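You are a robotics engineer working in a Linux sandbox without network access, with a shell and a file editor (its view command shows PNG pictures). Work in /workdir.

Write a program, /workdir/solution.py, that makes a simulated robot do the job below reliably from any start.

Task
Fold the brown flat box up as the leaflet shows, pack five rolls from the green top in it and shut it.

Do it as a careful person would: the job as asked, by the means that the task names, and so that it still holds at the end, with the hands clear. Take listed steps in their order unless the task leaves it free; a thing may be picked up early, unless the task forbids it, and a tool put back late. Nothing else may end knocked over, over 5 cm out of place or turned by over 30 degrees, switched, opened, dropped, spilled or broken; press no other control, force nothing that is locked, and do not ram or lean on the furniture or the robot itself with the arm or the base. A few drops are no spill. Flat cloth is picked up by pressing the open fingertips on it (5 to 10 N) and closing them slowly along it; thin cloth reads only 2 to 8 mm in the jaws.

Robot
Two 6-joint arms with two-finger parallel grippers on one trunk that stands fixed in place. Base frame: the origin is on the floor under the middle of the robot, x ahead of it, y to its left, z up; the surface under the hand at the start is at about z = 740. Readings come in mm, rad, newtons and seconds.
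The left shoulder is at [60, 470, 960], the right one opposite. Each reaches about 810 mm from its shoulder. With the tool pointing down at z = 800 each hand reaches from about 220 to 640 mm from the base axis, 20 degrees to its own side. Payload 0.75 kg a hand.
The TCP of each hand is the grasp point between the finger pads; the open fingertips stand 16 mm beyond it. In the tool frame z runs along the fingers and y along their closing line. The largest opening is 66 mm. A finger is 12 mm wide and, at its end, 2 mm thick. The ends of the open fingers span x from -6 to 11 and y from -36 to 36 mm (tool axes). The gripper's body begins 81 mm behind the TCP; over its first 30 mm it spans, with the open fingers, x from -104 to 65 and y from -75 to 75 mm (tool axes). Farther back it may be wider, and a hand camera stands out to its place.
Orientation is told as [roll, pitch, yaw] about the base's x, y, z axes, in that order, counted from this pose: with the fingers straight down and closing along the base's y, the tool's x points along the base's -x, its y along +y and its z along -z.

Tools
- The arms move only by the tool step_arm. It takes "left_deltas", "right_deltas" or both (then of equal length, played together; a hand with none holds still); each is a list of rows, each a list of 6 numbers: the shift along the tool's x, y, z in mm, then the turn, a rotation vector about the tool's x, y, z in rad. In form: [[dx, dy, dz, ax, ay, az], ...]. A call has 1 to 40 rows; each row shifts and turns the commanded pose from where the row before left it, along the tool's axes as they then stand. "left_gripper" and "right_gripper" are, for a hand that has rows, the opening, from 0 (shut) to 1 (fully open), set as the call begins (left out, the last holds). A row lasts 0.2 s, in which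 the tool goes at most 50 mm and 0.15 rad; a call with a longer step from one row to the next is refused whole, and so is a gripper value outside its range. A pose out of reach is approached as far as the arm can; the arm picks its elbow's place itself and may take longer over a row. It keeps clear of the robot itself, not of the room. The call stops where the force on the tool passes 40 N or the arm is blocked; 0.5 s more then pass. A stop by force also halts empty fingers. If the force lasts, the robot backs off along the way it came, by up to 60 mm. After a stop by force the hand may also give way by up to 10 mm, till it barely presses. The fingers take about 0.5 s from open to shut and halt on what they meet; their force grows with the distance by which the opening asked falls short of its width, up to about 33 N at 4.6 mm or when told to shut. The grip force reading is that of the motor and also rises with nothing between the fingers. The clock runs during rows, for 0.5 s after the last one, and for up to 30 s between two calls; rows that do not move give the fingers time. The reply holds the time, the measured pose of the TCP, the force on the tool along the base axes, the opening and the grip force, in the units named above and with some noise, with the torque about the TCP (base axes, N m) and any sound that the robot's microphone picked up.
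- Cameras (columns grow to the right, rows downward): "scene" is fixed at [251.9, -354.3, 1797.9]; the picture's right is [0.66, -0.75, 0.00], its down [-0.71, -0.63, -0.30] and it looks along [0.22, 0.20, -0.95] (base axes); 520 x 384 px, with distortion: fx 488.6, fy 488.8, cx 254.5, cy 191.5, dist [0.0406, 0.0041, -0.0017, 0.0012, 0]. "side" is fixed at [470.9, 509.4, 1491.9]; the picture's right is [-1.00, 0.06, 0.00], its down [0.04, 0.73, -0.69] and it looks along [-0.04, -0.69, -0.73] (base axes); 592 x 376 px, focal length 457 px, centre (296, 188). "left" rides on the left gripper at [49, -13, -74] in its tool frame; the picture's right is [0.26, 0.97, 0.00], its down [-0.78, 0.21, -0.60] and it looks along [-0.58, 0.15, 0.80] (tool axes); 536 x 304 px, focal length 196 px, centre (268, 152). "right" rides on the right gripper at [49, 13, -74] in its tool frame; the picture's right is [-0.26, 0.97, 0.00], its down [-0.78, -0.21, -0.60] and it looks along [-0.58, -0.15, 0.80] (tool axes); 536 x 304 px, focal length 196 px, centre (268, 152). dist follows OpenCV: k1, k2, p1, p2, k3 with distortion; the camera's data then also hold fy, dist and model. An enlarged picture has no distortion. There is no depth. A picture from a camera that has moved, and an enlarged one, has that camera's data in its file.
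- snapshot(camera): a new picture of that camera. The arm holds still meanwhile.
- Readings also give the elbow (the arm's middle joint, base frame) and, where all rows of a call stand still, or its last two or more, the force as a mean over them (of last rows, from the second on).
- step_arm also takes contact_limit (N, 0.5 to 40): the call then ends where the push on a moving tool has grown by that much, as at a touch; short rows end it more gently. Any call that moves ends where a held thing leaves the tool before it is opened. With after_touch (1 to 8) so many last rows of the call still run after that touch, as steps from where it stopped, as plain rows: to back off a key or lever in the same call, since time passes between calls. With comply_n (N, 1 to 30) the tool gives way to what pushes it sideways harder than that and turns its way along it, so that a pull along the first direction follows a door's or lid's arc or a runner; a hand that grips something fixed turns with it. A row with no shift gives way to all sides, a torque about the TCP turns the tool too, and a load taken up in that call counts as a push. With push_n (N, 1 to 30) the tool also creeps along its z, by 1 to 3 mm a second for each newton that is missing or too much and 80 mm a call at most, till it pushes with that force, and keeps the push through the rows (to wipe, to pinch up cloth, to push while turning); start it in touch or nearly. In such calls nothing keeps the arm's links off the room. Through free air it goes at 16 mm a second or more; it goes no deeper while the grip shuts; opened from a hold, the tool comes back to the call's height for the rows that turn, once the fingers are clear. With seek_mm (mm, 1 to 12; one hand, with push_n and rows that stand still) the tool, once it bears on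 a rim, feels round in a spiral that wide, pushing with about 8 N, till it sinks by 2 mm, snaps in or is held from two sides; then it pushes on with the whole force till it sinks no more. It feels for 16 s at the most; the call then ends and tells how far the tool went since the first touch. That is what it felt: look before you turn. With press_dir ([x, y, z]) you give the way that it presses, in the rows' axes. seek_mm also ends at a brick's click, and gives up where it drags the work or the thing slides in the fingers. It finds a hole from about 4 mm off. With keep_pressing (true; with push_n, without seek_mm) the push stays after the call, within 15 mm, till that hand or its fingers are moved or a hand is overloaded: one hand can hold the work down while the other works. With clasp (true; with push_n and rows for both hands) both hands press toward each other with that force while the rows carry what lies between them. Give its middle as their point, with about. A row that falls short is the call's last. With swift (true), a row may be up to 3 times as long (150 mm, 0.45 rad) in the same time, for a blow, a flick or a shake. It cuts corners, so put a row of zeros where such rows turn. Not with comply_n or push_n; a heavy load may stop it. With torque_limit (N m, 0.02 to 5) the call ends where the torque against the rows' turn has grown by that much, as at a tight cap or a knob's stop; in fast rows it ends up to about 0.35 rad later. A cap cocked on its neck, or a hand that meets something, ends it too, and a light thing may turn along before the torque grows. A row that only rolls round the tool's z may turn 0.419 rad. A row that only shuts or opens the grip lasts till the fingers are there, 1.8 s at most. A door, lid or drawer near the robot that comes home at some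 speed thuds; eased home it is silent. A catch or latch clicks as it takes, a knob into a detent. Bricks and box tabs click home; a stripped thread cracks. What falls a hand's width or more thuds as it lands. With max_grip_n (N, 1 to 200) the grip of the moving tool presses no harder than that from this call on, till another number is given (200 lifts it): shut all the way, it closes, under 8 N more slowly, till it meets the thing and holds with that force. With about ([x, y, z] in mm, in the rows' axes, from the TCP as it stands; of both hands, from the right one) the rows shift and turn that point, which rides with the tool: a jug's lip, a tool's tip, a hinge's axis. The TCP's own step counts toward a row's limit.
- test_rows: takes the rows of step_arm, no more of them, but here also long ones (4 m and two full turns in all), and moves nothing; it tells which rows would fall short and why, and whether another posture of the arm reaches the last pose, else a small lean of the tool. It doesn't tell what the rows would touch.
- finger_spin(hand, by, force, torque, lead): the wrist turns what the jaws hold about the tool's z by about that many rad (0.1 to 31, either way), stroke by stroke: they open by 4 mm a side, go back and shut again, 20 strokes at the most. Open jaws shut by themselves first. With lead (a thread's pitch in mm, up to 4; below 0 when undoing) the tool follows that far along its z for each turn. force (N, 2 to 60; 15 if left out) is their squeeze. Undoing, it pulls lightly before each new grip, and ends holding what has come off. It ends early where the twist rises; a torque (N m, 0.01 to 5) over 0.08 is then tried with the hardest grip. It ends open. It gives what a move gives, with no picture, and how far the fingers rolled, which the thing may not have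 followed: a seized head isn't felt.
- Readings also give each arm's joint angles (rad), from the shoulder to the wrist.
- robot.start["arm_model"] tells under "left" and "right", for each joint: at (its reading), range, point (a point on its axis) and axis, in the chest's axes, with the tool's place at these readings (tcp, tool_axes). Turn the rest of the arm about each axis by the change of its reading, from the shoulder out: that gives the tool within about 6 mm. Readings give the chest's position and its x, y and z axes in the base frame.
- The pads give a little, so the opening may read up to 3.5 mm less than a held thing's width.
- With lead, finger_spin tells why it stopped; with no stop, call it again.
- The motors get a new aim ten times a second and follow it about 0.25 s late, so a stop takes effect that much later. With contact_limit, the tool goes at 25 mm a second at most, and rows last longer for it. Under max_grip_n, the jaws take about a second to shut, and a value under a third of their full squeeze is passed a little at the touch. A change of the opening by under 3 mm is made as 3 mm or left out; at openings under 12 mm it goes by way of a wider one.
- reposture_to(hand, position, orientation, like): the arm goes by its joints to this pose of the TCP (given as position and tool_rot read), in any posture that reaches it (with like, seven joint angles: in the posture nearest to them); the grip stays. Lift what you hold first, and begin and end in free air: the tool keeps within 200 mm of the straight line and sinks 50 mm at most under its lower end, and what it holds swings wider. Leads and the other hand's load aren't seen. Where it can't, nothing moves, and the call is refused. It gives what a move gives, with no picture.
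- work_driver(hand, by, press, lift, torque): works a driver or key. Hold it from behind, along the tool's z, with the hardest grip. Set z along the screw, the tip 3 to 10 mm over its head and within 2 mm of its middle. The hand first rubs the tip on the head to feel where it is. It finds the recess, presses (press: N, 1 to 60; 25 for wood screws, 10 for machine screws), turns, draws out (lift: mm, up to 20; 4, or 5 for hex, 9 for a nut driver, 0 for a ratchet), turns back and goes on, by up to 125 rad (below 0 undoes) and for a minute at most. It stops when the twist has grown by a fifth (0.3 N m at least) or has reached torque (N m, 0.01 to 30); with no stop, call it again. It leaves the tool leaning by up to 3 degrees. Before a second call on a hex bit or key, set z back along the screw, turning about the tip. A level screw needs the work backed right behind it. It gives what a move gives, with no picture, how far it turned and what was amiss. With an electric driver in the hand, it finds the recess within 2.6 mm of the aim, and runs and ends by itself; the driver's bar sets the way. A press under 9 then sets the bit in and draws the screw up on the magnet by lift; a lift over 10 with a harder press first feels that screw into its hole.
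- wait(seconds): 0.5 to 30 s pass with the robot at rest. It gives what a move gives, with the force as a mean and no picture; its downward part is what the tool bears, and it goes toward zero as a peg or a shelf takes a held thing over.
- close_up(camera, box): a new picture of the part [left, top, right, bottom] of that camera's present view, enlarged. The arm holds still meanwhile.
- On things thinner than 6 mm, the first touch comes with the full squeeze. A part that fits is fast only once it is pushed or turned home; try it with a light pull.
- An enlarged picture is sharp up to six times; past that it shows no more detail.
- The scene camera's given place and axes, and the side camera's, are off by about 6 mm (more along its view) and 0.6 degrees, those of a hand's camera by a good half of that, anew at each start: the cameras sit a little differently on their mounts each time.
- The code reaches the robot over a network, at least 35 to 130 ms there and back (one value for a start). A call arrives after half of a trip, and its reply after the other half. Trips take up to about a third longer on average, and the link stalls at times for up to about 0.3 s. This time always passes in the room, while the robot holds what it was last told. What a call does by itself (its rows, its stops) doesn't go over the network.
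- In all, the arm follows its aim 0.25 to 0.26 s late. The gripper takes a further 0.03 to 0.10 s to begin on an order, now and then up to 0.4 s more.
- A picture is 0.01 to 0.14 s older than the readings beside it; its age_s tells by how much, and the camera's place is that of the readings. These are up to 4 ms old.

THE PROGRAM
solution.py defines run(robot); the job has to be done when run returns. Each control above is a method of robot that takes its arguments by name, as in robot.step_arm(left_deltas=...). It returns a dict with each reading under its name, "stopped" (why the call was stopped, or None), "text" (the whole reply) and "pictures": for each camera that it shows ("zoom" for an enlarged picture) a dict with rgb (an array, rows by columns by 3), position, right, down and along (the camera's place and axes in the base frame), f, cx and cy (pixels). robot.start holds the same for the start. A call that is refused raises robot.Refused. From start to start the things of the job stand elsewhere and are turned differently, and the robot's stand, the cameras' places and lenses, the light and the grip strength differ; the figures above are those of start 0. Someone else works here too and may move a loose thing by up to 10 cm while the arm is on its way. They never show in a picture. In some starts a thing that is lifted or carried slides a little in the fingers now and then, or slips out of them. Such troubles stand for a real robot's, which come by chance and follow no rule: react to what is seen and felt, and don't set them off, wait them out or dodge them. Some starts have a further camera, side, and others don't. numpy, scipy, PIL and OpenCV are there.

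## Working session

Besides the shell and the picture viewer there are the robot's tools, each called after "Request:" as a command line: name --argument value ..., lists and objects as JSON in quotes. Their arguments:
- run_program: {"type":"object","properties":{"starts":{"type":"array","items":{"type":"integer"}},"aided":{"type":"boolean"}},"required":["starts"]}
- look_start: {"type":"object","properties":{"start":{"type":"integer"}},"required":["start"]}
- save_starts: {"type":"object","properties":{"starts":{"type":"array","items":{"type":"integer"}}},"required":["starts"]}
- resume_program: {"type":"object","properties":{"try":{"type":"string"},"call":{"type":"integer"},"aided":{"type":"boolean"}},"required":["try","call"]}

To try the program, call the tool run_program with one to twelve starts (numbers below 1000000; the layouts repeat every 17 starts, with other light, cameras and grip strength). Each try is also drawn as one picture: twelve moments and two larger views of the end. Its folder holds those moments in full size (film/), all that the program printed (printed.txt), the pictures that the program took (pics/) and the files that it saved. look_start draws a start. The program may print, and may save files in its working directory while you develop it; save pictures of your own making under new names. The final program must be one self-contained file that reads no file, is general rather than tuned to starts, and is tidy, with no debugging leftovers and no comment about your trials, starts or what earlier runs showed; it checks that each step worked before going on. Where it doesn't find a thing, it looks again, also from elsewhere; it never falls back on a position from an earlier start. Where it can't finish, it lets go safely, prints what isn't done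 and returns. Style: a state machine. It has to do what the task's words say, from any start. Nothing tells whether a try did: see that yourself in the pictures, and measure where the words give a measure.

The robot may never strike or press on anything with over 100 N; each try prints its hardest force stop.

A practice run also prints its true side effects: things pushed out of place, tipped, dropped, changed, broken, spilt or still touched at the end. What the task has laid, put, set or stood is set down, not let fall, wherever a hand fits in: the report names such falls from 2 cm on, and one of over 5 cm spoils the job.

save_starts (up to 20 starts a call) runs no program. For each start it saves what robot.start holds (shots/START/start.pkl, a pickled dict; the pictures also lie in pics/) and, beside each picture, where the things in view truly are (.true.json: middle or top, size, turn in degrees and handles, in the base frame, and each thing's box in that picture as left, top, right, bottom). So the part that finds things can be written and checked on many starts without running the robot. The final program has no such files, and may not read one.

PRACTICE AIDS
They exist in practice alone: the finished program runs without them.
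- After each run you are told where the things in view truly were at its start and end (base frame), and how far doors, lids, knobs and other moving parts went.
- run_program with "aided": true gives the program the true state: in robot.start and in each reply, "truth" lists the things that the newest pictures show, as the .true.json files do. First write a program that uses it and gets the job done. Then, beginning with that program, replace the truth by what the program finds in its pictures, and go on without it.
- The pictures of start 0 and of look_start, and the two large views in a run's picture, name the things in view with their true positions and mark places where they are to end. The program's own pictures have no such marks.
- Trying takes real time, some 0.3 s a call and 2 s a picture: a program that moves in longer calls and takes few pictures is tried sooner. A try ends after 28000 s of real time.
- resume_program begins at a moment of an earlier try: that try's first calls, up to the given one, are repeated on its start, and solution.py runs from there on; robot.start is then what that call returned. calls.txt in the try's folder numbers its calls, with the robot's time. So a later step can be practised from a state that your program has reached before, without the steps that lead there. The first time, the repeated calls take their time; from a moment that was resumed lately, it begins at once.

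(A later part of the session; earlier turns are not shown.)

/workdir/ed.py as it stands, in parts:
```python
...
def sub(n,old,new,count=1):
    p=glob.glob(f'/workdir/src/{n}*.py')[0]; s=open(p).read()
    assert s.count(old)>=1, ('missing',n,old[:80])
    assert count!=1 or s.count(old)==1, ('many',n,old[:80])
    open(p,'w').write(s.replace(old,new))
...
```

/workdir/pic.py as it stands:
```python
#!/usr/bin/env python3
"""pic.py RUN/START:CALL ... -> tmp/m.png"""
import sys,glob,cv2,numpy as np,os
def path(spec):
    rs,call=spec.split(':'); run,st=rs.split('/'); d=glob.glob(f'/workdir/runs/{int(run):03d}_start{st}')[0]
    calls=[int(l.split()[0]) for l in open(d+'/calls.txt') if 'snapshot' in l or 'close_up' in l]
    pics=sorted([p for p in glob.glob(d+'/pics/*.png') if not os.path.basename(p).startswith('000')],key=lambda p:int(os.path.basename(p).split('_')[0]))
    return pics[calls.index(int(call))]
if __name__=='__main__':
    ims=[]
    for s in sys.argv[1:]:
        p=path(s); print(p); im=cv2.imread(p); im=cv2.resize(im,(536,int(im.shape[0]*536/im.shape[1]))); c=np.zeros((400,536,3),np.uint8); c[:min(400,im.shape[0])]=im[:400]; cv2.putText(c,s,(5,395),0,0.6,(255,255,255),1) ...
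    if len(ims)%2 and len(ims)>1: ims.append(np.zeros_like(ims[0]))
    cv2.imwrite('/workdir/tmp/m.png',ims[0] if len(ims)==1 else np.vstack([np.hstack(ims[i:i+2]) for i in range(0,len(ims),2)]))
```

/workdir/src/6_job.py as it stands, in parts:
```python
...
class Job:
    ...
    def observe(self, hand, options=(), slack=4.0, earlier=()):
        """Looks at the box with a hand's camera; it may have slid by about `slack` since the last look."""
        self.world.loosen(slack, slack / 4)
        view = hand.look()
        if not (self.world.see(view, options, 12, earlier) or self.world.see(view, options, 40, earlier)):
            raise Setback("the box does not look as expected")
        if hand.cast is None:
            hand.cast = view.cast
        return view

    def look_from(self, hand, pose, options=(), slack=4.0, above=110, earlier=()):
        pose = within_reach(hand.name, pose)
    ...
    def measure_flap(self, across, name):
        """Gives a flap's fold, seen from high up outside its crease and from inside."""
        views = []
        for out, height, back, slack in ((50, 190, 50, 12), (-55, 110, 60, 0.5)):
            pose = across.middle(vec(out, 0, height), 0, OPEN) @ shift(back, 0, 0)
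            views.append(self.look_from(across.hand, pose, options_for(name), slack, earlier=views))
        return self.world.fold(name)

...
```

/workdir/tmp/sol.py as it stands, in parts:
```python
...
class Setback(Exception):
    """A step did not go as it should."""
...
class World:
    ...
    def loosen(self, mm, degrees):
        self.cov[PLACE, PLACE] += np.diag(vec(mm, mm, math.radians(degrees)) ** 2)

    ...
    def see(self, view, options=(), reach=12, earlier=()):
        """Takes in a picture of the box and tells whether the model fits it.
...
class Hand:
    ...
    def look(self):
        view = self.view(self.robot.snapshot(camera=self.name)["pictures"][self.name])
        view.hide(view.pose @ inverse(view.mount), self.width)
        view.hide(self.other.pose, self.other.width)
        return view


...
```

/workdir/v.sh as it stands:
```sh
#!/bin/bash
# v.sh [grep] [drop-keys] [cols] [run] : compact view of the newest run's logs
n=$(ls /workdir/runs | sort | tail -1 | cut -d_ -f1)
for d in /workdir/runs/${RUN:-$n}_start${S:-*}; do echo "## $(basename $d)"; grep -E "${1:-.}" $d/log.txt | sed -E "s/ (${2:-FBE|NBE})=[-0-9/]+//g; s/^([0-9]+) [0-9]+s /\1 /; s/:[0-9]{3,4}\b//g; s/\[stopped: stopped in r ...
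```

```bash
cd /workdir && cat > setpics.py <<'E'
#!/usr/bin/env python3
"""setpics.py RUN START: hand pictures just before scene snapshots"""
import sys,glob,os
d=glob.glob(f'/workdir/runs/{int(sys.argv[1]):03d}_start{sys.argv[2]}')[0]
calls=[int(l.split()[0]) for l in open(d+'/calls.txt') if 'snapshot' in l or 'close_up' in l]
pics=sorted([os.path.basename(p) for p in glob.glob(d+'/pics/*.png') if not os.path.basename(p).startswith('000')],key=lambda p:int(p.split('_')[0]))
for i,(c,p) in enumerate(zip(calls,pics)):
    if 'scene' in p: print(sys.argv[2],[(calls[j],pics[j].split('_')[1][:-4]) for j in range(max(i-3,0),i+1)])
E
for s in 327 328 335; do python3 setpics.py 146 $s; done; python3 setpics.py 139 309
```

```text
327 [(3, 'scene')]
327 [(65, 'zoom'), (67, 'left'), (70, 'right'), (74, 'scene')]
327 [(673, 'right'), (675, 'right'), (697, 'right'), (699, 'scene')]
328 [(3, 'scene')]
328 [(22, 'left'), (35, 'left'), (48, 'left'), (57, 'scene')]
328 [(116, 'zoom'), (118, 'left'), (121, 'right'), (125, 'scene')]
328 [(722, 'right'), (744, 'right'), (746, 'right'), (750, 'scene')]
335 [(3, 'scene')]
335 [(72, 'zoom'), (74, 'left'), (77, 'right'), (81, 'scene')]
335 [(775, 'right'), (798, 'right'), (800, 'right'), (802, 'scene')]
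309 [(3, 'scene')]
309 [(710, 'right'), (712, 'right'), (732, 'right'), (734, 'scene')]
```

```bash
cd /workdir && python3 pic.py 146/327:697 146/328:746 146/335:800 139/309:732 146/328:744 146/335:798 >/dev/null; ./v.sh FAIL; RUN=145 ./v.sh "FAIL"
```

```text
## 149_start252
## 149_start262
## 149_start310
## 149_start313
## 149_start315
## 149_start332
## 145_start310
## 145_start311
## 145_start312
229 SEE right measure_flap FAIL box 395 -243 -4.2 err [12.5 -3.3 -0.2] FS=85/70 NS=77/74
229 SEE right measure_flap FAIL box 395 -243 -4.2 err [12.5 -3.3 -0.2] FS=85/70 NS=77/74
233 SEE scene locate FAIL box 384 -240 -4.2 err [ 2.   0.  -0.2] 
## 145_start313
## 145_start314
485 SEE right press_tabs_home FAIL box 400 -86 -1.3 err [18.1 -1.9  0.7] 
## 145_start315
## 145_start316
## 145_start317
## 145_start318
## 145_start319
```

View /workdir/tmp/m.png

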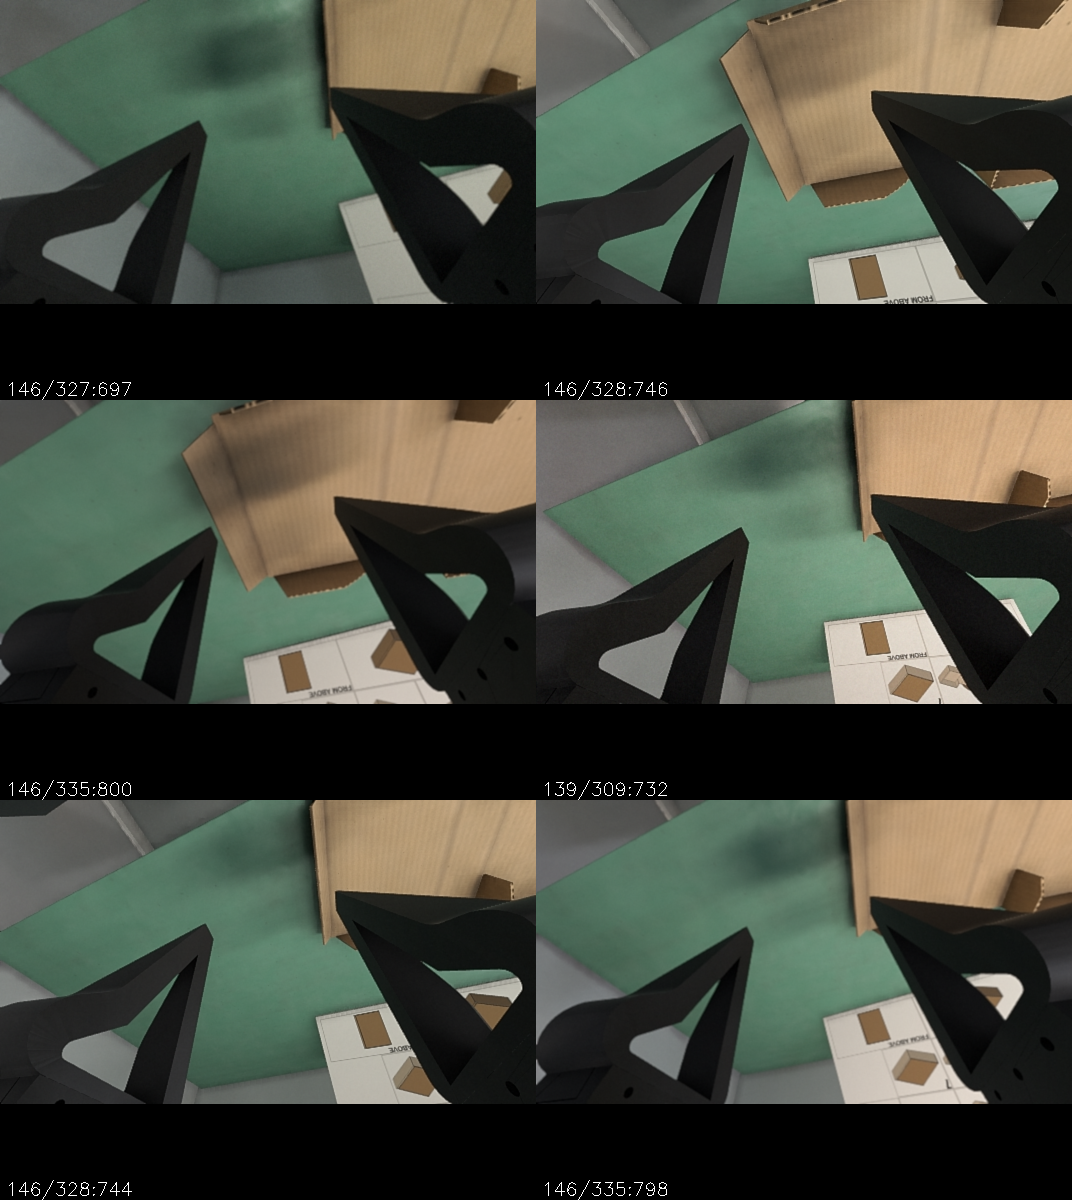

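```bash
cd /workdir && python3 - <<'E'
from ed import *
sub(6,'''        self.world.loosen(slack, slack / 4)
        view = hand.look()
        if not (self.world.see(view, options, 12, earlier) or self.world.see(view, options, 40, earlier)):
            raise Setback("the box does not look as expected")
''','''        view = hand.look()
        for mm, reach in ((slack, 12), (10, 40)):
            self.world.loosen(mm, mm / 4)
            if self.world.see(view, options, reach, earlier):
                break
        else:
            raise Setback("the box does not look as expected")
''')
sub(6,"in ((50, 190, 50, 12), (-55, 110, 60, 0.5)):","in ((10 if name == \"tuck\" else 50, 190, 50, 12), (-55, 110, 60, 0.5)):")
E
grep -n "tuck\" else" src/6_job.py | awk '{print length($0)}'; ./build.py dev truth=0 setbacks=8
```

```text
111
```

Request:
run_program --starts '[400,401,402,403,404,405,406,407,408,409,410,411]' --aided true

```text
start 400: the program ran to its end; ended at 1418 s after 938 calls; force stops 0; side effects: none; picture: runs/150_start400/film.png
truly, at the start (base frame, mm): brown flat box middle [457.0, -232.0, 741.0], turned 165.0 degrees; roll middle [394.0, 25.0, 750.0], turned 20.0 degrees; brown flat box inside top [457.0, -233.0, 743.0], turned 165.0 degrees; roll middle [327.0, 132.0, 750.0], turned 78.0 degrees; roll middle [534.0, 42.0, 750.0], turned 75.0 degrees; roll middle [297.0, -58.0, 750.0], turned -117.0 degrees; roll middle [289.0, 32.0, 750.0], turned -45.0 degrees; brown flat box right side middle [329.0, -197.0, 741.0], turned to 0.0 degrees (shut 90.0, open 0.0); brown flat box right front ear middle [357.0, -93.0, 741.0], turned to -0.0 degrees (shut 90.0, open 0.0); brown flat box right back ear middle [300.0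, -300.0, 741.0], turned to 0.0 degrees (shut 90.0, open 0.0); brown flat box front wall middle [486.0, -127.0, 741.0], turned to -0.0 degrees (shut 90.0, open 0.0); brown flat box wall top middle [493.0, -98.0, 741.0], turned to -0.0 degrees (shut 90.0, open 0.0); brown flat box inner wall middle [501.0, -70.0, 741.0], turned to -0.0 degrees (shut 90.0, open 0.0); brown flat box back wall middle [428.0, -336.0, 741.0], turned to -0.0 degrees (shut 90.0, open 0.0); brown flat box right lid wing middle [282.0, -406.0, 741.0], turned to 0.0 degrees (shut 90.0, open 0.0); brown flat box left side middle [585.0, -267.0, 741.0], turned to 0.0 degrees (shut 90.0, open 0.0)
truly, at the end (base frame, mm): brown flat box middle [394.0, 61.0, 741.0], turned -179.0 degrees; roll middle [350.0, 17.0, 753.0], turned 42.0 degrees; brown flat box inside top [394.0, 60.0, 743.0], turned -179.0 degrees; roll middle [443.0, 18.0, 753.0], turned 26.0 degrees; roll middle [445.0, 102.0, 753.0], turned -73.0 degrees; roll middle [346.0, 98.0, 753.0], turned -8.0 degrees; roll middle [392.0, 57.0, 753.0], turned -52.0 degrees; hinge pin middle [339.0, 572.0, 759.0], turned -90.0 degrees; hinge pin middle [377.0, 572.0, 759.0], turned -90.0 degrees; hinge pin middle [415.0, 572.0, 759.0], turned -90.0 degrees; pin rest middle [395.0, 575.0, 750.0], turned -90.0 degrees; hinge pin middle [453.0, 572.0, 759.0], turned -90.0 degrees; brown flat box wall top middle [393.0, 140.0, 795.0], turned to 90.1 degrees (shut 90.0, open 0.0); brown flat box right front ear middle [315.0, 139.0, 768.0], turned to 89.6 degrees (shut 90.0, open 0.0); brown flat box front wall middle [393.0, 143.0, 768.0], turned to 89.5 degrees (shut 90.0, open 0.0); brown flat box inner wall middle [393.0, 136.0, 768.0],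 turned to 89.2 degrees (shut 90.0, open 0.0)
truly, parts that move: brown flat box right side turns from 90 (shut) to 0 (open) degrees: 0 at the start, 0 to 139.8 on the way, 89.6 at the end; brown flat box right front ear turns from 90 (shut) to 0 (open) degrees: -0 at the start, -10.5 to 168.6 on the way, 89.6 at the end; brown flat box right back ear turns from 90 (shut) to 0 (open) degrees: 0 at the start, -10.5 to 171.8 on the way, 89.5 at the end; brown flat box front wall turns from 90 (shut) to 0 (open) degrees: -0 at the start, -0.2 to 90.9 on the way, 89.5 at the end; brown flat box wall top turns from 90 (shut) to 0 (open) degrees: -0 at the start, -0.1 to 98.4 on the way, 90.1 at the end; brown flat box inner wall turns from 90 (shut) to 0 (open) degrees: -0 at the start, -1.5 to 110.5 on the way, 89.2 at the end; brown flat box back wall turns from 90 (shut) to 0 (open) degrees: -0 at the start, -0.5 to 90.5 on the way, 87.7 at the end; brown flat box right lid wing turns from 90 (shut) to 0 (open) degrees: 0 at the start, 0 to 166.8 on the way, 91.1 at the end

start 401: the program ran to its end; ended at 1368 s after 857 calls; force stops 0; side effects: none; picture: runs/150_start401/film.png
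truly, at the start (base frame, mm): brown flat box middle [447.0, -235.0, 741.0], turned -156.0 degrees; roll middle [456.0, 54.0, 750.0], turned -2.0 degrees; brown flat box inside top [448.0, -237.0, 743.0], turned -156.0 degrees; roll middle [445.0, 167.0, 750.0], turned 25.0 degrees; roll middle [316.0, 29.0, 750.0], turned -114.0 degrees; roll middle [349.0, 172.0, 750.0], turned -4.0 degrees; roll middle [530.0, 149.0, 750.0], turned 77.0 degrees; brown flat box wall top middle [392.0, -109.0, 741.0], turned to -0.0 degrees (shut 90.0, open 0.0); brown flat box inner wall middle [380.0, -82.0, 741.0], turned to -0.0 degrees (shut 90.0, open 0.0); brown flat box front wall middle [404.0, -136.0, 741.0], turned to -0.0 degrees (shut 90.0, open 0.0); brown flat box right front ear middle [282.0, -190.0, 741.0], turned to -0.0 degrees (shut 90.0, open 0.0); brown flat box right side middle [325.0, -289.0, 741.0], turned to 0.0 degrees (shut 90.0, open 0.0); brown flat box left front ear middle [526.0, -83.0, 741.0], turned to -0.0 degrees (shut 90.0, open 0.0); brown flat box left side middle [569.0, -182.0, 741.0], turned to 0.0 degrees (shut 90.0, open 0.0); brown flat box back wall middle [490.0, -334.0, 741.0], turned to -0.0 degrees (shut 90.0, open 0.0); brown flat box right back ear middle [368.0, -387.0, 741.0], turned to 0.0 degrees (shut 90.0, open 0.0)
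truly, at the end (base frame, mm): brown flat box middle [403.0, 26.0, 741.0], turned -179.0 degrees; roll middle [402.0, 21.0, 753.0], turned 60.0 degrees; brown flat box inside top [403.0, 24.0, 743.0], turned -179.0 degrees; roll middle [355.0, -19.0, 753.0], turned 48.0 degrees; roll middle [448.0, 63.0, 753.0], turned -41.0 degrees; roll middle [353.0, 65.0, 753.0], turned -140.0 degrees; roll middle [451.0, -17.0, 753.0], turned -66.0 degrees; hinge pin middle [389.0, 622.0, 759.0], turned -90.0 degrees; hinge pin middle [427.0, 622.0, 759.0], turned -90.0 degrees; hinge pin middle [465.0, 622.0, 759.0], turned -90.0 degrees; pin rest middle [445.0, 625.0, 750.0], turned -90.0 degrees; hinge pin middle [503.0, 622.0, 759.0], turned -90.0 degrees; brown flat box wall top middle [401.0, 105.0, 795.0], turned to 87.7 degrees (shut 90.0, open 0.0); brown flat box right front ear middle [324.0, 103.0, 768.0], turned to 89.6 degrees (shut 90.0, open 0.0); brown flat box front wall middle [401.0, 108.0, 768.0], turned to 89.5 degrees (shut 90.0, open 0.0); brown flat box inner wall middle [401.0, 101.0, 769.0], turned to 91.6 degrees (shut 90.0, open 0.0)
truly, parts that move: brown flat box wall top turns from 90 (shut) to 0 (open) degrees: -0 at the start, -0.1 to 98.6 on the way, 87.7 at the end; brown flat box inner wall turns from 90 (shut) to 0 (open) degrees: -0 at the start, -1.4 to 110.6 on the way, 91.6 at the end; brown flat box front wall turns from 90 (shut) to 0 (open) degrees: -0 at the start, -0.2 to 90.6 on the way, 89.5 at the end; brown flat box right front ear turns from 90 (shut) to 0 (open) degrees: -0 at the start, -15.5 to 170.4 on the way, 89.6 at the end; brown flat box right side turns from 90 (shut) to 0 (open) degrees: 0 at the start, 0 to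 141.9 on the way, 89.6 at the end; brown flat box left front ear turns from 90 (shut) to 0 (open) degrees: -0 at the start, -11.6 to 169 on the way, 89.6 at the end; brown flat box left side turns from 90 (shut) to 0 (open) degrees: 0 at the start, 0 to 140 on the way, 89.6 at the end; brown flat box back wall turns from 90 (shut) to 0 (open) degrees: -0 at the start, -0.5 to 90.5 on the way, 87.8 at the end

start 402: the program ran to its end; ended at 193 s after 124 calls; force stops 0; side effects: none; picture: runs/150_start402/film.png
truly, at the start (base frame, mm): brown flat box middle [411.0, -333.0, 741.0], turned -154.0 degrees; roll middle [450.0, 52.0, 750.0], turned 51.0 degrees; brown flat box inside top [411.0, -335.0, 743.0], turned -154.0 degrees; roll middle [335.0, 18.0, 750.0], turned -39.0 degrees; roll middle [332.0, -74.0, 750.0], turned -115.0 degrees; roll middle [564.0, -101.0, 750.0], turned 132.0 degrees; roll middle [453.0, -73.0, 750.0], turned 11.0 degrees; brown flat box back wall middle [457.0, -431.0, 741.0], turned to -0.0 degrees (shut 90.0, open 0.0); brown flat box left back ear middle [577.0, -373.0, 741.0], turned to 0.0 degrees (shut 90.0, open 0.0); brown flat box left side middle [531.0, -275.0, 741.0], turned to 0.0 degrees (shut 90.0, open 0.0); brown flat box lid middle [502.0, -524.0, 741.0], turned to 0.0 degrees (shut 90.0, open 0.0); brown flat box right back ear middle [337.0, -487.0, 741.0], turned to 0.0 degrees (shut 90.0, open 0.0); brown flat box right side middle [291.0, -390.0, 741.0], turned to 0.0 degrees (shut 90.0, open 0.0); brown flat box front wall middle [364.0, -235.0, 741.0], turned to -0.0 degrees (shut 90.0, open 0.0); brown flat box left lid wing middle [614.0, -474.0, 741.0], turned to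 0.0 degrees (shut 90.0, open 0.0); box leaflet middle [739.0, -350.0, 873.0], turned -85.0 degrees
truly, at the end (base frame, mm): brown flat box middle [411.0, -333.0, 741.0], turned -154.0 degrees; roll middle [279.0, 179.0, 750.0], turned 47.0 degrees; brown flat box inside top [411.0, -335.0, 743.0], turned -154.0 degrees; roll middle [349.0, 178.0, 750.0], turned -24.0 degrees; roll middle [411.0, 178.0, 750.0], turned 41.0 degrees; roll middle [478.0, 190.0, 750.0], turned -85.0 degrees; roll middle [544.0, 187.0, 750.0], turned 177.0 degrees; brown flat box right lid wing middle [393.0, -579.0, 741.0], turned to 0.0 degrees (shut 90.0, open 0.0); brown flat box right back ear middle [337.0, -487.0, 741.0], turned to 0.0 degrees (shut 90.0, open 0.0); hinge pin middle [503.0, 472.0, 759.0], turned -90.0 degrees; hinge pin middle [465.0, 472.0, 759.0], turned -90.0 degrees; brown flat box right side middle [291.0, -390.0, 741.0], turned to 0.0 degrees (shut 90.0, open 0.0); hinge pin middle [427.0, 472.0, 759.0], turned -90.0 degrees; brown flat box lid middle [502.0, -524.0, 741.0], turned to 0.0 degrees (shut 90.0, open 0.0); hinge pin middle [389.0, 472.0, 759.0], turned -90.0 degrees; brown flat box back wall middle [457.0, -431.0, 741.0], turned to -0.0 degrees (shut 90.0, open 0.0)
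truly, parts that move: brown flat box back wall turns from 90 (shut) to 0 (open) degrees: -0 at the start, -0 to -0 on the way, -0 at the end; brown flat box left back ear turns from 90 (shut) to 0 (open) degrees: 0 at the start, 0 to 0 on the way, 0 at the end; brown flat box left side turns from 90 (shut) to 0 (open) degrees: 0 at the start, 0 to 0 on the way, 0 at the end; brown flat box lid turns from 90 (shut) to 0 (open) degrees: 0 at the start, 0 to 0 on the way, 0 at the end; brown flat box right back ear turns from 90 (shut) to 0 (open) degrees: 0 at the start, 0 to 0 on the way, 0 at the end; brown flat box right side turns from 90 (shut) to 0 (open) degrees: 0 at the start, 0 to 0 on the way, 0 at the end; brown flat box front wall turns from 90 (shut) to 0 (open) degrees: -0 at the start, -0 to -0 on the way, -0 at the end; brown flat box left lid wing turns from 90 (shut) to 0 (open) degrees: 0 at the start, 0 to 0 on the way, 0 at the end

start 403: the program ran to its end; ended at 1427 s after 937 calls; force stops 0; side effects: none; picture: runs/150_start403/film.png
truly, at the start (base frame, mm): brown flat box middle [404.0, -219.0, 741.0], turned 168.0 degrees; roll middle [339.0, 84.0, 750.0], turned -14.0 degrees; brown flat box inside top [404.0, -221.0, 743.0], turned 168.0 degrees; roll middle [298.0, -11.0, 750.0], turned -103.0 degrees; roll middle [433.0, 36.0, 750.0], turned 9.0 degrees; roll middle [454.0, 170.0, 750.0], turned 45.0 degrees; roll middle [556.0, 2.0, 750.0], turned 101.0 degrees; brown flat box right side middle [274.0, -193.0, 741.0], turned to 0.0 degrees (shut 90.0, open 0.0); brown flat box back wall middle [383.0, -325.0, 741.0], turned to -0.0 degrees (shut 90.0, open 0.0); brown flat box right back ear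 middle [253.0, -298.0, 741.0], turned to 0.0 degrees (shut 90.0, open 0.0); brown flat box front wall middle [426.0, -113.0, 741.0], turned to -0.0 degrees (shut 90.0, open 0.0); brown flat box inner wall middle [438.0, -55.0, 741.0], turned to -0.0 degrees (shut 90.0, open 0.0); brown flat box right front ear middle [296.0, -87.0, 741.0], turned to -0.0 degrees (shut 90.0, open 0.0); brown flat box wall top middle [432.0, -84.0, 741.0], turned to -0.0 degrees (shut 90.0, open 0.0); brown flat box lid middle [362.0, -426.0, 741.0], turned to -0.0 degrees (shut 90.0, open 0.0); brown flat box left side middle [535.0, -246.0, 741.0], turned to 0.0 degrees (shut 90.0, open 0.0)
truly, at the end (base frame, mm): brown flat box middle [390.0, 22.0, 741.0], turned 179.0 degrees; roll middle [388.0, 17.0, 753.0], turned 36.0 degrees; brown flat box inside top [390.0, 20.0, 743.0], turned 179.0 degrees; roll middle [436.0, 55.0, 753.0], turned -38.0 degrees; roll middle [339.0, -21.0, 753.0], turned 70.0 degrees; roll middle [339.0, 61.0, 753.0], turned -106.0 degrees; roll middle [434.0, -24.0, 753.0], turned -17.0 degrees; hinge pin middle [388.0, 572.0, 759.0], turned -90.0 degrees; hinge pin middle [426.0, 572.0, 759.0], turned -90.0 degrees; hinge pin middle [464.0, 572.0, 759.0], turned -90.0 degrees; pin rest middle [445.0, 575.0, 750.0], turned -90.0 degrees; hinge pin middle [502.0, 572.0, 759.0], turned -90.0 degrees; brown flat box wall top middle [391.0, 101.0, 795.0], turned to 86.3 degrees (shut 90.0, open 0.0); brown flat box right front ear middle [314.0, 101.0, 768.0], turned to 89.6 degrees (shut 90.0, open 0.0); brown flat box front wall middle [391.0, 104.0, 768.0], turned to 89.5 degrees (shut 90.0, open 0.0); brown flat box inner wall middle [391.0, 97.0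, 769.0], turned to 92.9 degrees (shut 90.0, open 0.0)
truly, parts that move: brown flat box right side turns from 90 (shut) to 0 (open) degrees: 0 at the start, 0 to 137 on the way, 89.6 at the end; brown flat box back wall turns from 90 (shut) to 0 (open) degrees: -0 at the start, -1.4 to 90.5 on the way, 87.5 at the end; brown flat box right back ear turns from 90 (shut) to 0 (open) degrees: 0 at the start, -5.1 to 170.4 on the way, 89.4 at the end; brown flat box front wall turns from 90 (shut) to 0 (open) degrees: -0 at the start, -0.8 to 91.5 on the way, 89.5 at the end; brown flat box inner wall turns from 90 (shut) to 0 (open) degrees: -0 at the start, -1.3 to 109.6 on the way, 92.9 at the end; brown flat box right front ear turns from 90 (shut) to 0 (open) degrees: -0 at the start, -5 to 169 on the way, 89.6 at the end; brown flat box wall top turns from 90 (shut) to 0 (open) degrees: -0 at the start, -0 to 98.5 on the way, 86.3 at the end; brown flat box lid turns from 90 (shut) to 0 (open) degrees: -0 at the start, -0.5 to 93.9 on the way, 93.9 at the end

start 404: the program ran to its end; ended at 1384 s after 878 calls; force stops 0; side effects: none; picture: runs/150_start404/film.png
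truly, at the start (base frame, mm): brown flat box middle [479.0, -197.0, 741.0], turned 167.0 degrees; roll middle [503.0, 82.0, 750.0], turned 87.0 degrees; brown flat box inside top [478.0, -199.0, 743.0], turned 167.0 degrees; roll middle [321.0, 63.0, 750.0], turned -100.0 degrees; roll middle [521.0, 210.0, 750.0], turned 50.0 degrees; roll middle [374.0, 165.0, 750.0], turned -63.0 degrees; roll middle [406.0, 54.0, 750.0], turned 21.0 degrees; brown flat box right side middle [349.0, -168.0, 741.0], turned to 0.0 degrees (shut 90.0, open 0.0); brown flat box right back ear middle [325.0, -273.0, 741.0], turned to 0.0 degrees (shut 90.0, open 0.0); brown flat box back wall middle [455.0, -303.0, 741.0], turned to -0.0 degrees (shut 90.0, open 0.0); brown flat box right front ear middle [372.0, -63.0, 741.0], turned to -0.0 degrees (shut 90.0, open 0.0); brown flat box front wall middle [502.0, -92.0, 741.0], turned to -0.0 degrees (shut 90.0, open 0.0); brown flat box right lid wing middle [312.0, -380.0, 741.0], turned to 0.0 degrees (shut 90.0, open 0.0); brown flat box wall top middle [509.0, -62.0, 741.0], turned to -0.0 degrees (shut 90.0, open 0.0); brown flat box lid middle [433.0, -403.0, 741.0], turned to 0.0 degrees (shut 90.0, open 0.0); brown flat box inner wall middle [515.0, -34.0, 741.0], turned to -0.0 degrees (shut 90.0, open 0.0)
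truly, at the end (base frame, mm): brown flat box middle [404.0, 57.0, 741.0], turned 179.0 degrees; roll middle [403.0, 53.0, 753.0], turned -19.0 degrees; brown flat box inside top [404.0, 56.0, 743.0], turned 179.0 degrees; roll middle [454.0, 92.0, 753.0], turned 39.0 degrees; roll middle [358.0, 91.0, 753.0], turned -131.0 degrees; roll middle [357.0, 14.0, 753.0], turned -15.0 degrees; roll middle [453.0, 13.0, 753.0], turned -11.0 degrees; brown flat box wall top middle [404.0, 136.0, 795.0], turned to 88.0 degrees (shut 90.0, open 0.0); brown flat box right front ear middle [327.0, 136.0, 768.0], turned to 89.6 degrees (shut 90.0, open 0.0); brown flat box front wall middle [404.0, 139.0, 768.0], turned to 89.5 degrees (shut 90.0, open 0.0); brown flat box inner wall middle [404.0, 132.0, 769.0], turned to 91.2 degrees (shut 90.0, open 0.0); brown flat box lid flap middle [404.0, 128.0, 766.0], turned to 85.5 degrees (shut 90.0, open 0.0); brown flat box left front ear middle [482.0, 135.0, 768.0], turned to 89.6 degrees (shut 90.0, open 0.0); brown flat box right side middle [297.0, 58.0, 768.0], turned to 89.6 degrees (shut 90.0, open 0.0); brown flat box right lid wing middle [301.0, 54.0, 771.0], turned to 88.1 degrees (shut 90.0, open 0.0); brown flat box lid middle [403.0, 51.0, 791.0], turned to 94.4 degrees (shut 90.0, open 0.0)
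truly, parts that move: brown flat box right side turns from 90 (shut) to 0 (open) degrees: 0 at the start, 0 to 141.1 on the way, 89.6 at the end; brown flat box right back ear turns from 90 (shut) to 0 (open) degrees: 0 at the start, -13.8 to 172 on the way, 90.4 at the end; brown flat box back wall turns from 90 (shut) to 0 (open) degrees: -0 at the start, -0.7 to 90.5 on the way, 88.5 at the end; brown flat box right front ear turns from 90 (shut) to 0 (open) degrees: -0 at the start, -13.8 to 165.6 on the way, 89.6 at the end; brown flat box front wall turns from 90 (shut) to 0 (open) degrees: -0 at the start, -1.8 to 91.7 on the way, 89.5 at the end; brown flat box right lid wing turns from 90 (shut) to 0 (open) degrees: 0 at the start, 0 to 159.1 on the way, 88.1 at the end; brown flat box wall top turns from 90 (shut) to 0 (open) degrees: -0 at the start, -0.1 to 98.3 on the way, 88 at the end; brown flat box lid turns from 90 (shut) to 0 (open) degrees: 0 at the start, -1.5 to 94.4 on the way, 94.4 at the end

start 405: the program ran to its end; ended at 1434 s after 936 calls; force stops 0; side effects: none; picture: runs/150_start405/film.png
truly, at the start (base frame, mm): brown flat box middle [433.0, -153.0, 741.0], turned 178.0 degrees; roll middle [395.0, 122.0, 750.0], turned -10.0 degrees; brown flat box inside top [433.0, -155.0, 743.0], turned 178.0 degrees; roll middle [313.0, 135.0, 750.0], turned -79.0 degrees; roll middle [551.0, 141.0, 750.0], turned 119.0 degrees; roll middle [476.0, 226.0, 750.0], turned 94.0 degrees; roll middle [362.0, 245.0, 750.0], turned -70.0 degrees; brown flat box right front ear middle [305.0, -41.0, 741.0], turned to -0.0 degrees (shut 90.0, open 0.0); brown flat box right side middle [300.0, -148.0, 741.0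], turned to 0.0 degrees (shut 90.0, open 0.0); brown flat box front wall middle [437.0, -45.0, 741.0], turned to -0.0 degrees (shut 90.0, open 0.0); brown flat box wall top middle [439.0, -15.0, 741.0], turned to -0.0 degrees (shut 90.0, open 0.0); brown flat box inner wall middle [440.0, 14.0, 741.0], turned to -0.0 degrees (shut 90.0, open 0.0); brown flat box right back ear middle [296.0, -255.0, 741.0], turned to 0.0 degrees (shut 90.0, open 0.0); brown flat box back wall middle [429.0, -262.0, 741.0], turned to -0.0 degrees (shut 90.0, open 0.0); brown flat box left front ear middle [570.0, -51.0, 741.0], turned to -0.0 degrees (shut 90.0, open 0.0); brown flat box left side middle [566.0, -159.0, 741.0], turned to 0.0 degrees (shut 90.0, open 0.0)
truly, at the end (base frame, mm): brown flat box middle [396.0, 58.0, 741.0], turned -179.0 degrees; roll middle [446.0, 94.0, 753.0], turned 64.0 degrees; brown flat box inside top [396.0, 56.0, 743.0], turned -179.0 degrees; roll middle [447.0, 14.0, 753.0], turned -111.0 degrees; roll middle [398.0, 55.0, 753.0], turned 30.0 degrees; roll middle [349.0, 14.0, 753.0], turned 38.0 degrees; roll middle [348.0, 92.0, 753.0], turned -120.0 degrees; hinge pin middle [389.0, 672.0, 759.0], turned -90.0 degrees; hinge pin middle [427.0, 672.0, 759.0], turned -90.0 degrees; brown flat box wall top middle [395.0, 137.0, 795.0], turned to 88.0 degrees (shut 90.0, open 0.0); brown flat box right front ear middle [318.0, 135.0, 768.0], turned to 89.6 degrees (shut 90.0, open 0.0); hinge pin middle [465.0, 672.0, 759.0], turned -90.0 degrees; pin rest middle [445.0, 675.0, 750.0], turned -90.0 degrees; brown flat box front wall middle [395.0, 140.0, 768.0], turned to 89.5 degrees (shut 90.0, open 0.0); brown flat box inner wall middle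 [395.0, 133.0, 769.0], turned to 91.3 degrees (shut 90.0, open 0.0); brown flat box lid flap middle [395.0, 128.0, 768.0], turned to 85.8 degrees (shut 90.0, open 0.0)
truly, parts that move: brown flat box right front ear turns from 90 (shut) to 0 (open) degrees: -0 at the start, -10.6 to 166.9 on the way, 89.6 at the end; brown flat box right side turns from 90 (shut) to 0 (open) degrees: 0 at the start, 0 to 139.9 on the way, 89.5 at the end; brown flat box front wall turns from 90 (shut) to 0 (open) degrees: -0 at the start, -0.5 to 93.3 on the way, 89.5 at the end; brown flat box wall top turns from 90 (shut) to 0 (open) degrees: -0 at the start, -0.1 to 98.4 on the way, 88 at the end; brown flat box inner wall turns from 90 (shut) to 0 (open) degrees: -0 at the start, -1.5 to 110.6 on the way, 91.3 at the end; brown flat box right back ear turns from 90 (shut) to 0 (open) degrees: 0 at the start, -10.7 to 169.2 on the way, 89.5 at the end; brown flat box back wall turns from 90 (shut) to 0 (open) degrees: -0 at the start, -0.2 to 90.5 on the way, 87.6 at the end; brown flat box left front ear turns from 90 (shut) to 0 (open) degrees: -0 at the start, -9.8 to 172 on the way, 89.6 at the end

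start 406: the program ran to its end; ended at 1298 s after 838 calls; force stops 0; side effects: none; picture: runs/150_start406/film.png
truly, at the start (base frame, mm): brown flat box middle [447.0, -162.0, 741.0], turned 175.0 degrees; roll middle [390.0, 80.0, 750.0], turned 10.0 degrees; brown flat box inside top [447.0, -164.0, 743.0], turned 175.0 degrees; roll middle [491.0, 111.0, 750.0], turned 85.0 degrees; roll middle [490.0, 195.0, 750.0], turned 30.0 degrees; roll middle [272.0, 44.0, 750.0], turned -88.0 degrees; roll middle [274.0, 173.0, 750.0], turned -52.0 degrees; brown flat box right side middle [314.0, -151.0, 741.0], turned to 0.0 degrees (shut 90.0, open 0.0); brown flat box right back ear middle [305.0, -259.0, 741.0], turned to 0.0 degrees (shut 90.0, open 0.0); brown flat box back wall middle [438.0, -270.0, 741.0], turned to -0.0 degrees (shut 90.0, open 0.0); brown flat box right front ear middle [323.0, -44.0, 741.0], turned to -0.0 degrees (shut 90.0, open 0.0); brown flat box front wall middle [455.0, -54.0, 741.0], turned to -0.0 degrees (shut 90.0, open 0.0); brown flat box wall top middle [458.0, -24.0, 741.0], turned to -0.0 degrees (shut 90.0, open 0.0); brown flat box right lid wing middle [307.0, -366.0, 741.0], turned to 0.0 degrees (shut 90.0, open 0.0); brown flat box lid middle [430.0, -373.0, 741.0], turned to 0.0 degrees (shut 90.0, open 0.0); brown flat box left side middle [579.0, -173.0, 741.0], turned to 0.0 degrees (shut 90.0, open 0.0)
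truly, at the end (base frame, mm): brown flat box middle [392.0, 29.0, 741.0], turned -179.0 degrees; roll middle [440.0, -15.0, 753.0], turned 59.0 degrees; brown flat box inside top [392.0, 27.0, 743.0], turned -179.0 degrees; roll middle [342.0, 65.0, 753.0], turned -31.0 degrees; roll middle [439.0, 66.0, 753.0], turned -126.0 degrees; roll middle [345.0, -16.0, 753.0], turned -90.0 degrees; roll middle [390.0, 26.0, 753.0], turned 58.0 degrees; hinge pin middle [415.0, 622.0, 759.0], turned -90.0 degrees; pin rest middle [395.0, 625.0, 750.0], turned -90.0 degrees; hinge pin middle [453.0, 622.0, 759.0], turned -90.0 degrees; brown flat box wall top middle [391.0, 107.0, 795.0], turned to 88.5 degrees (shut 90.0, open 0.0); brown flat box right front ear middle [313.0, 106.0, 768.0], turned to 89.6 degrees (shut 90.0, open 0.0); brown flat box front wall middle [391.0, 110.0, 768.0], turned to 89.5 degrees (shut 90.0, open 0.0); brown flat box inner wall middle [391.0, 103.0, 769.0], turned to 90.7 degrees (shut 90.0, open 0.0); brown flat box lid flap middle [391.0, 99.0, 766.0], turned to 85.1 degrees (shut 90.0, open 0.0); brown flat box left front ear middle [468.0, 108.0, 768.0], turned to 89.6 degrees (shut 90.0, open 0.0)
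truly, parts that move: brown flat box right side turns from 90 (shut) to 0 (open) degrees: 0 at the start, 0 to 140.8 on the way, 89.7 at the end; brown flat box right back ear turns from 90 (shut) to 0 (open) degrees: 0 at the start, -12.5 to 171.2 on the way, 89.5 at the end; brown flat box back wall turns from 90 (shut) to 0 (open) degrees: -0 at the start, -0.2 to 90.5 on the way, 87.7 at the end; brown flat box right front ear turns from 90 (shut) to 0 (open) degrees: -0 at the start, -12.4 to 166.9 on the way, 89.6 at the end; brown flat box front wall turns from 90 (shut) to 0 (open) degrees: -0 at the start, -1.2 to 90.6 on the way, 89.5 at the end; brown flat box wall top turns from 90 (shut) to 0 (open) degrees: -0 at the start, -0.2 to 98.6 on the way, 88.5 at the end; brown flat box right lid wing turns from 90 (shut) to 0 (open) degrees: 0 at the start, 0 to 167.1 on the way, 93.7 at the end; brown flat box lid turns from 90 (shut) to 0 (open) degrees: 0 at the start, -0.6 to 94.7 on the way, 94.7 at the end

start 407: the program ran to its end; ended at 1443 s after 889 calls; force stops 0; side effects: none; picture: runs/150_start407/film.png
truly, at the start (base frame, mm): brown flat box middle [516.0, -298.0, 741.0], turned 171.0 degrees; roll middle [463.0, 67.0, 750.0], turned 26.0 degrees; brown flat box inside top [516.0, -299.0, 743.0], turned 171.0 degrees; roll middle [454.0, -17.0, 750.0], turned 19.0 degrees; roll middle [366.0, -48.0, 750.0], turned -107.0 degrees; roll middle [370.0, 103.0, 750.0], turned -11.0 degrees; roll middle [561.0, 12.0, 750.0], turned 140.0 degrees; brown flat box right front ear middle [402.0, -171.0, 741.0], turned to -0.0 degrees (shut 90.0, open 0.0); brown flat box right side middle [385.0, -277.0, 741.0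], turned to 0.0 degrees (shut 90.0, open 0.0); brown flat box right back ear middle [368.0, -383.0, 741.0], turned to 0.0 degrees (shut 90.0, open 0.0); brown flat box front wall middle [533.0, -191.0, 741.0], turned to -0.0 degrees (shut 90.0, open 0.0); brown flat box wall top middle [538.0, -161.0, 741.0], turned to -0.0 degrees (shut 90.0, open 0.0); brown flat box inner wall middle [543.0, -132.0, 741.0], turned to -0.0 degrees (shut 90.0, open 0.0); brown flat box back wall middle [499.0, -405.0, 741.0], turned to -0.0 degrees (shut 90.0, open 0.0); brown flat box right lid wing middle [362.0, -490.0, 741.0], turned to 0.0 degrees (shut 90.0, open 0.0); brown flat box left front ear middle [665.0, -212.0, 741.0], turned to -0.0 degrees (shut 90.0, open 0.0)
truly, at the end (base frame, mm): brown flat box middle [399.0, 57.0, 741.0], turned 180.0 degrees; roll middle [445.0, 11.0, 753.0], turned -14.0 degrees; roll middle [349.0, 12.0, 753.0], turned 84.0 degrees; roll middle [449.0, 94.0, 753.0], turned -12.0 degrees; roll middle [398.0, 56.0, 753.0], turned -30.0 degrees; hinge pin middle [438.0, 572.0, 759.0], turned -90.0 degrees; hinge pin middle [476.0, 572.0, 759.0], turned -90.0 degrees; hinge pin middle [514.0, 572.0, 759.0], turned -90.0 degrees; pin rest middle [495.0, 575.0, 750.0], turned -90.0 degrees; brown flat box wall top middle [400.0, 136.0, 795.0], turned to 85.7 degrees (shut 90.0, open 0.0); hinge pin middle [552.0, 572.0, 759.0], turned -90.0 degrees; brown flat box right front ear middle [322.0, 136.0, 768.0], turned to 89.6 degrees (shut 90.0, open 0.0); brown flat box front wall middle [400.0, 139.0, 768.0], turned to 89.5 degrees (shut 90.0, open 0.0); brown flat box inner wall middle [400.0, 132.0, 769.0], turned to 93.5 degrees (shut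 90.0, open 0.0); brown flat box lid flap middle [400.0, 127.0, 767.0], turned to 85.5 degrees (shut 90.0, open 0.0); brown flat box left front ear middle [477.0, 135.0, 768.0], turned to 89.6 degrees (shut 90.0, open 0.0)
truly, parts that move: brown flat box right front ear turns from 90 (shut) to 0 (open) degrees: -0 at the start, -13.9 to 164.4 on the way, 89.6 at the end; brown flat box right side turns from 90 (shut) to 0 (open) degrees: 0 at the start, 0 to 141.4 on the way, 89.6 at the end; brown flat box right back ear turns from 90 (shut) to 0 (open) degrees: 0 at the start, -13.9 to 167.7 on the way, 89.4 at the end; brown flat box front wall turns from 90 (shut) to 0 (open) degrees: -0 at the start, -1.4 to 90.6 on the way, 89.5 at the end; brown flat box wall top turns from 90 (shut) to 0 (open) degrees: -0 at the start, -0.1 to 98.2 on the way, 85.7 at the end; brown flat box inner wall turns from 90 (shut) to 0 (open) degrees: -0 at the start, -1.5 to 112.2 on the way, 93.5 at the end; brown flat box back wall turns from 90 (shut) to 0 (open) degrees: -0 at the start, -0.3 to 90.5 on the way, 87.5 at the end; brown flat box right lid wing turns from 90 (shut) to 0 (open) degrees: 0 at the start, 0 to 166.2 on the way, 93.5 at the end

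start 408: the program ran to its end; ended at 1400 s after 867 calls; force stops 0; side effects: none; picture: runs/150_start408/film.png
truly, at the start (base frame, mm): brown flat box middle [449.0, -232.0, 741.0], turned -158.0 degrees; roll middle [477.0, 123.0, 750.0], turned 84.0 degrees; brown flat box inside top [449.0, -234.0, 743.0], turned -158.0 degrees; roll middle [327.0, 9.0, 750.0], turned -101.0 degrees; roll middle [566.0, 120.0, 750.0], turned 94.0 degrees; roll middle [440.0, 27.0, 750.0], turned 35.0 degrees; roll middle [355.0, 140.0, 750.0], turned -27.0 degrees; brown flat box right front ear middle [285.0, -182.0, 741.0], turned to -0.0 degrees (shut 90.0, open 0.0); brown flat box right side middle [325.0, -282.0, 741.0], turned to 0.0 degrees (shut 90.0, open 0.0); brown flat box front wall middle [409.0, -132.0, 741.0], turned to -0.0 degrees (shut 90.0, open 0.0); brown flat box wall top middle [397.0, -104.0, 741.0], turned to -0.0 degrees (shut 90.0, open 0.0); brown flat box inner wall middle [387.0, -77.0, 741.0], turned to -0.0 degrees (shut 90.0, open 0.0); brown flat box right back ear middle [365.0, -382.0, 741.0], turned to 0.0 degrees (shut 90.0, open 0.0); brown flat box back wall middle [489.0, -333.0, 741.0], turned to -0.0 degrees (shut 90.0, open 0.0); brown flat box left front ear middle [532.0, -83.0, 741.0], turned to -0.0 degrees (shut 90.0, open 0.0); brown flat box left side middle [572.0, -183.0, 741.0], turned to 0.0 degrees (shut 90.0, open 0.0)
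truly, at the end (base frame, mm): brown flat box middle [407.0, 57.0, 741.0], turned -180.0 degrees; roll middle [359.0, 13.0, 753.0], turned -65.0 degrees; brown flat box inside top [407.0, 56.0, 743.0], turned -180.0 degrees; roll middle [454.0, 14.0, 753.0], turned 35.0 degrees; roll middle [455.0, 96.0, 753.0], turned 39.0 degrees; roll middle [360.0, 93.0, 753.0], turned -3.0 degrees; roll middle [405.0, 54.0, 753.0], turned -46.0 degrees; hinge pin middle [427.0, 572.0, 759.0], turned -90.0 degrees; hinge pin middle [465.0, 572.0, 759.0], turned -90.0 degrees; pin rest middle [445.0, 575.0, 750.0], turned -90.0 degrees; hinge pin middle [503.0, 572.0, 759.0], turned -90.0 degrees; brown flat box wall top middle [406.0, 136.0, 795.0], turned to 88.0 degrees (shut 90.0, open 0.0); brown flat box right front ear middle [329.0, 136.0, 768.0], turned to 89.6 degrees (shut 90.0, open 0.0); brown flat box front wall middle [406.0, 139.0, 768.0], turned to 89.5 degrees (shut 90.0, open 0.0); brown flat box inner wall middle [406.0, 132.0, 769.0], turned to 91.2 degrees (shut 90.0, open 0.0); brown flat box lid flap middle [406.0, 128.0, 767.0], turned to 85.4 degrees (shut 90.0, open 0.0)
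truly, parts that move: brown flat box right front ear turns from 90 (shut) to 0 (open) degrees: -0 at the start, -5.2 to 169.5 on the way, 89.6 at the end; brown flat box right side turns from 90 (shut) to 0 (open) degrees: 0 at the start, 0 to 137.2 on the way, 89.6 at the end; brown flat box front wall turns from 90 (shut) to 0 (open) degrees: -0 at the start, -0.5 to 91.1 on the way, 89.5 at the end; brown flat box wall top turns from 90 (shut) to 0 (open) degrees: -0 at the start, -0.1 to 98.5 on the way, 88 at the end; brown flat box inner wall turns from 90 (shut) to 0 (open) degrees: -0 at the start, -1.2 to 109.6 on the way, 91.2 at the end; brown flat box right back ear turns from 90 (shut) to 0 (open) degrees: 0 at the start, -5.1 to 167.9 on the way, 89.5 at the end; brown flat box back wall turns from 90 (shut) to 0 (open) degrees: -0 at the start, -0.4 to 90.5 on the way, 87.7 at the end; brown flat box left front ear turns from 90 (shut) to 0 (open) degrees: -0 at the start, -11.8 to 169.7 on the way, 89.6 at the end

start 409: the program ran to its end; ended at 1480 s after 914 calls; force stops 0; side effects: none; picture: runs/150_start409/film.png
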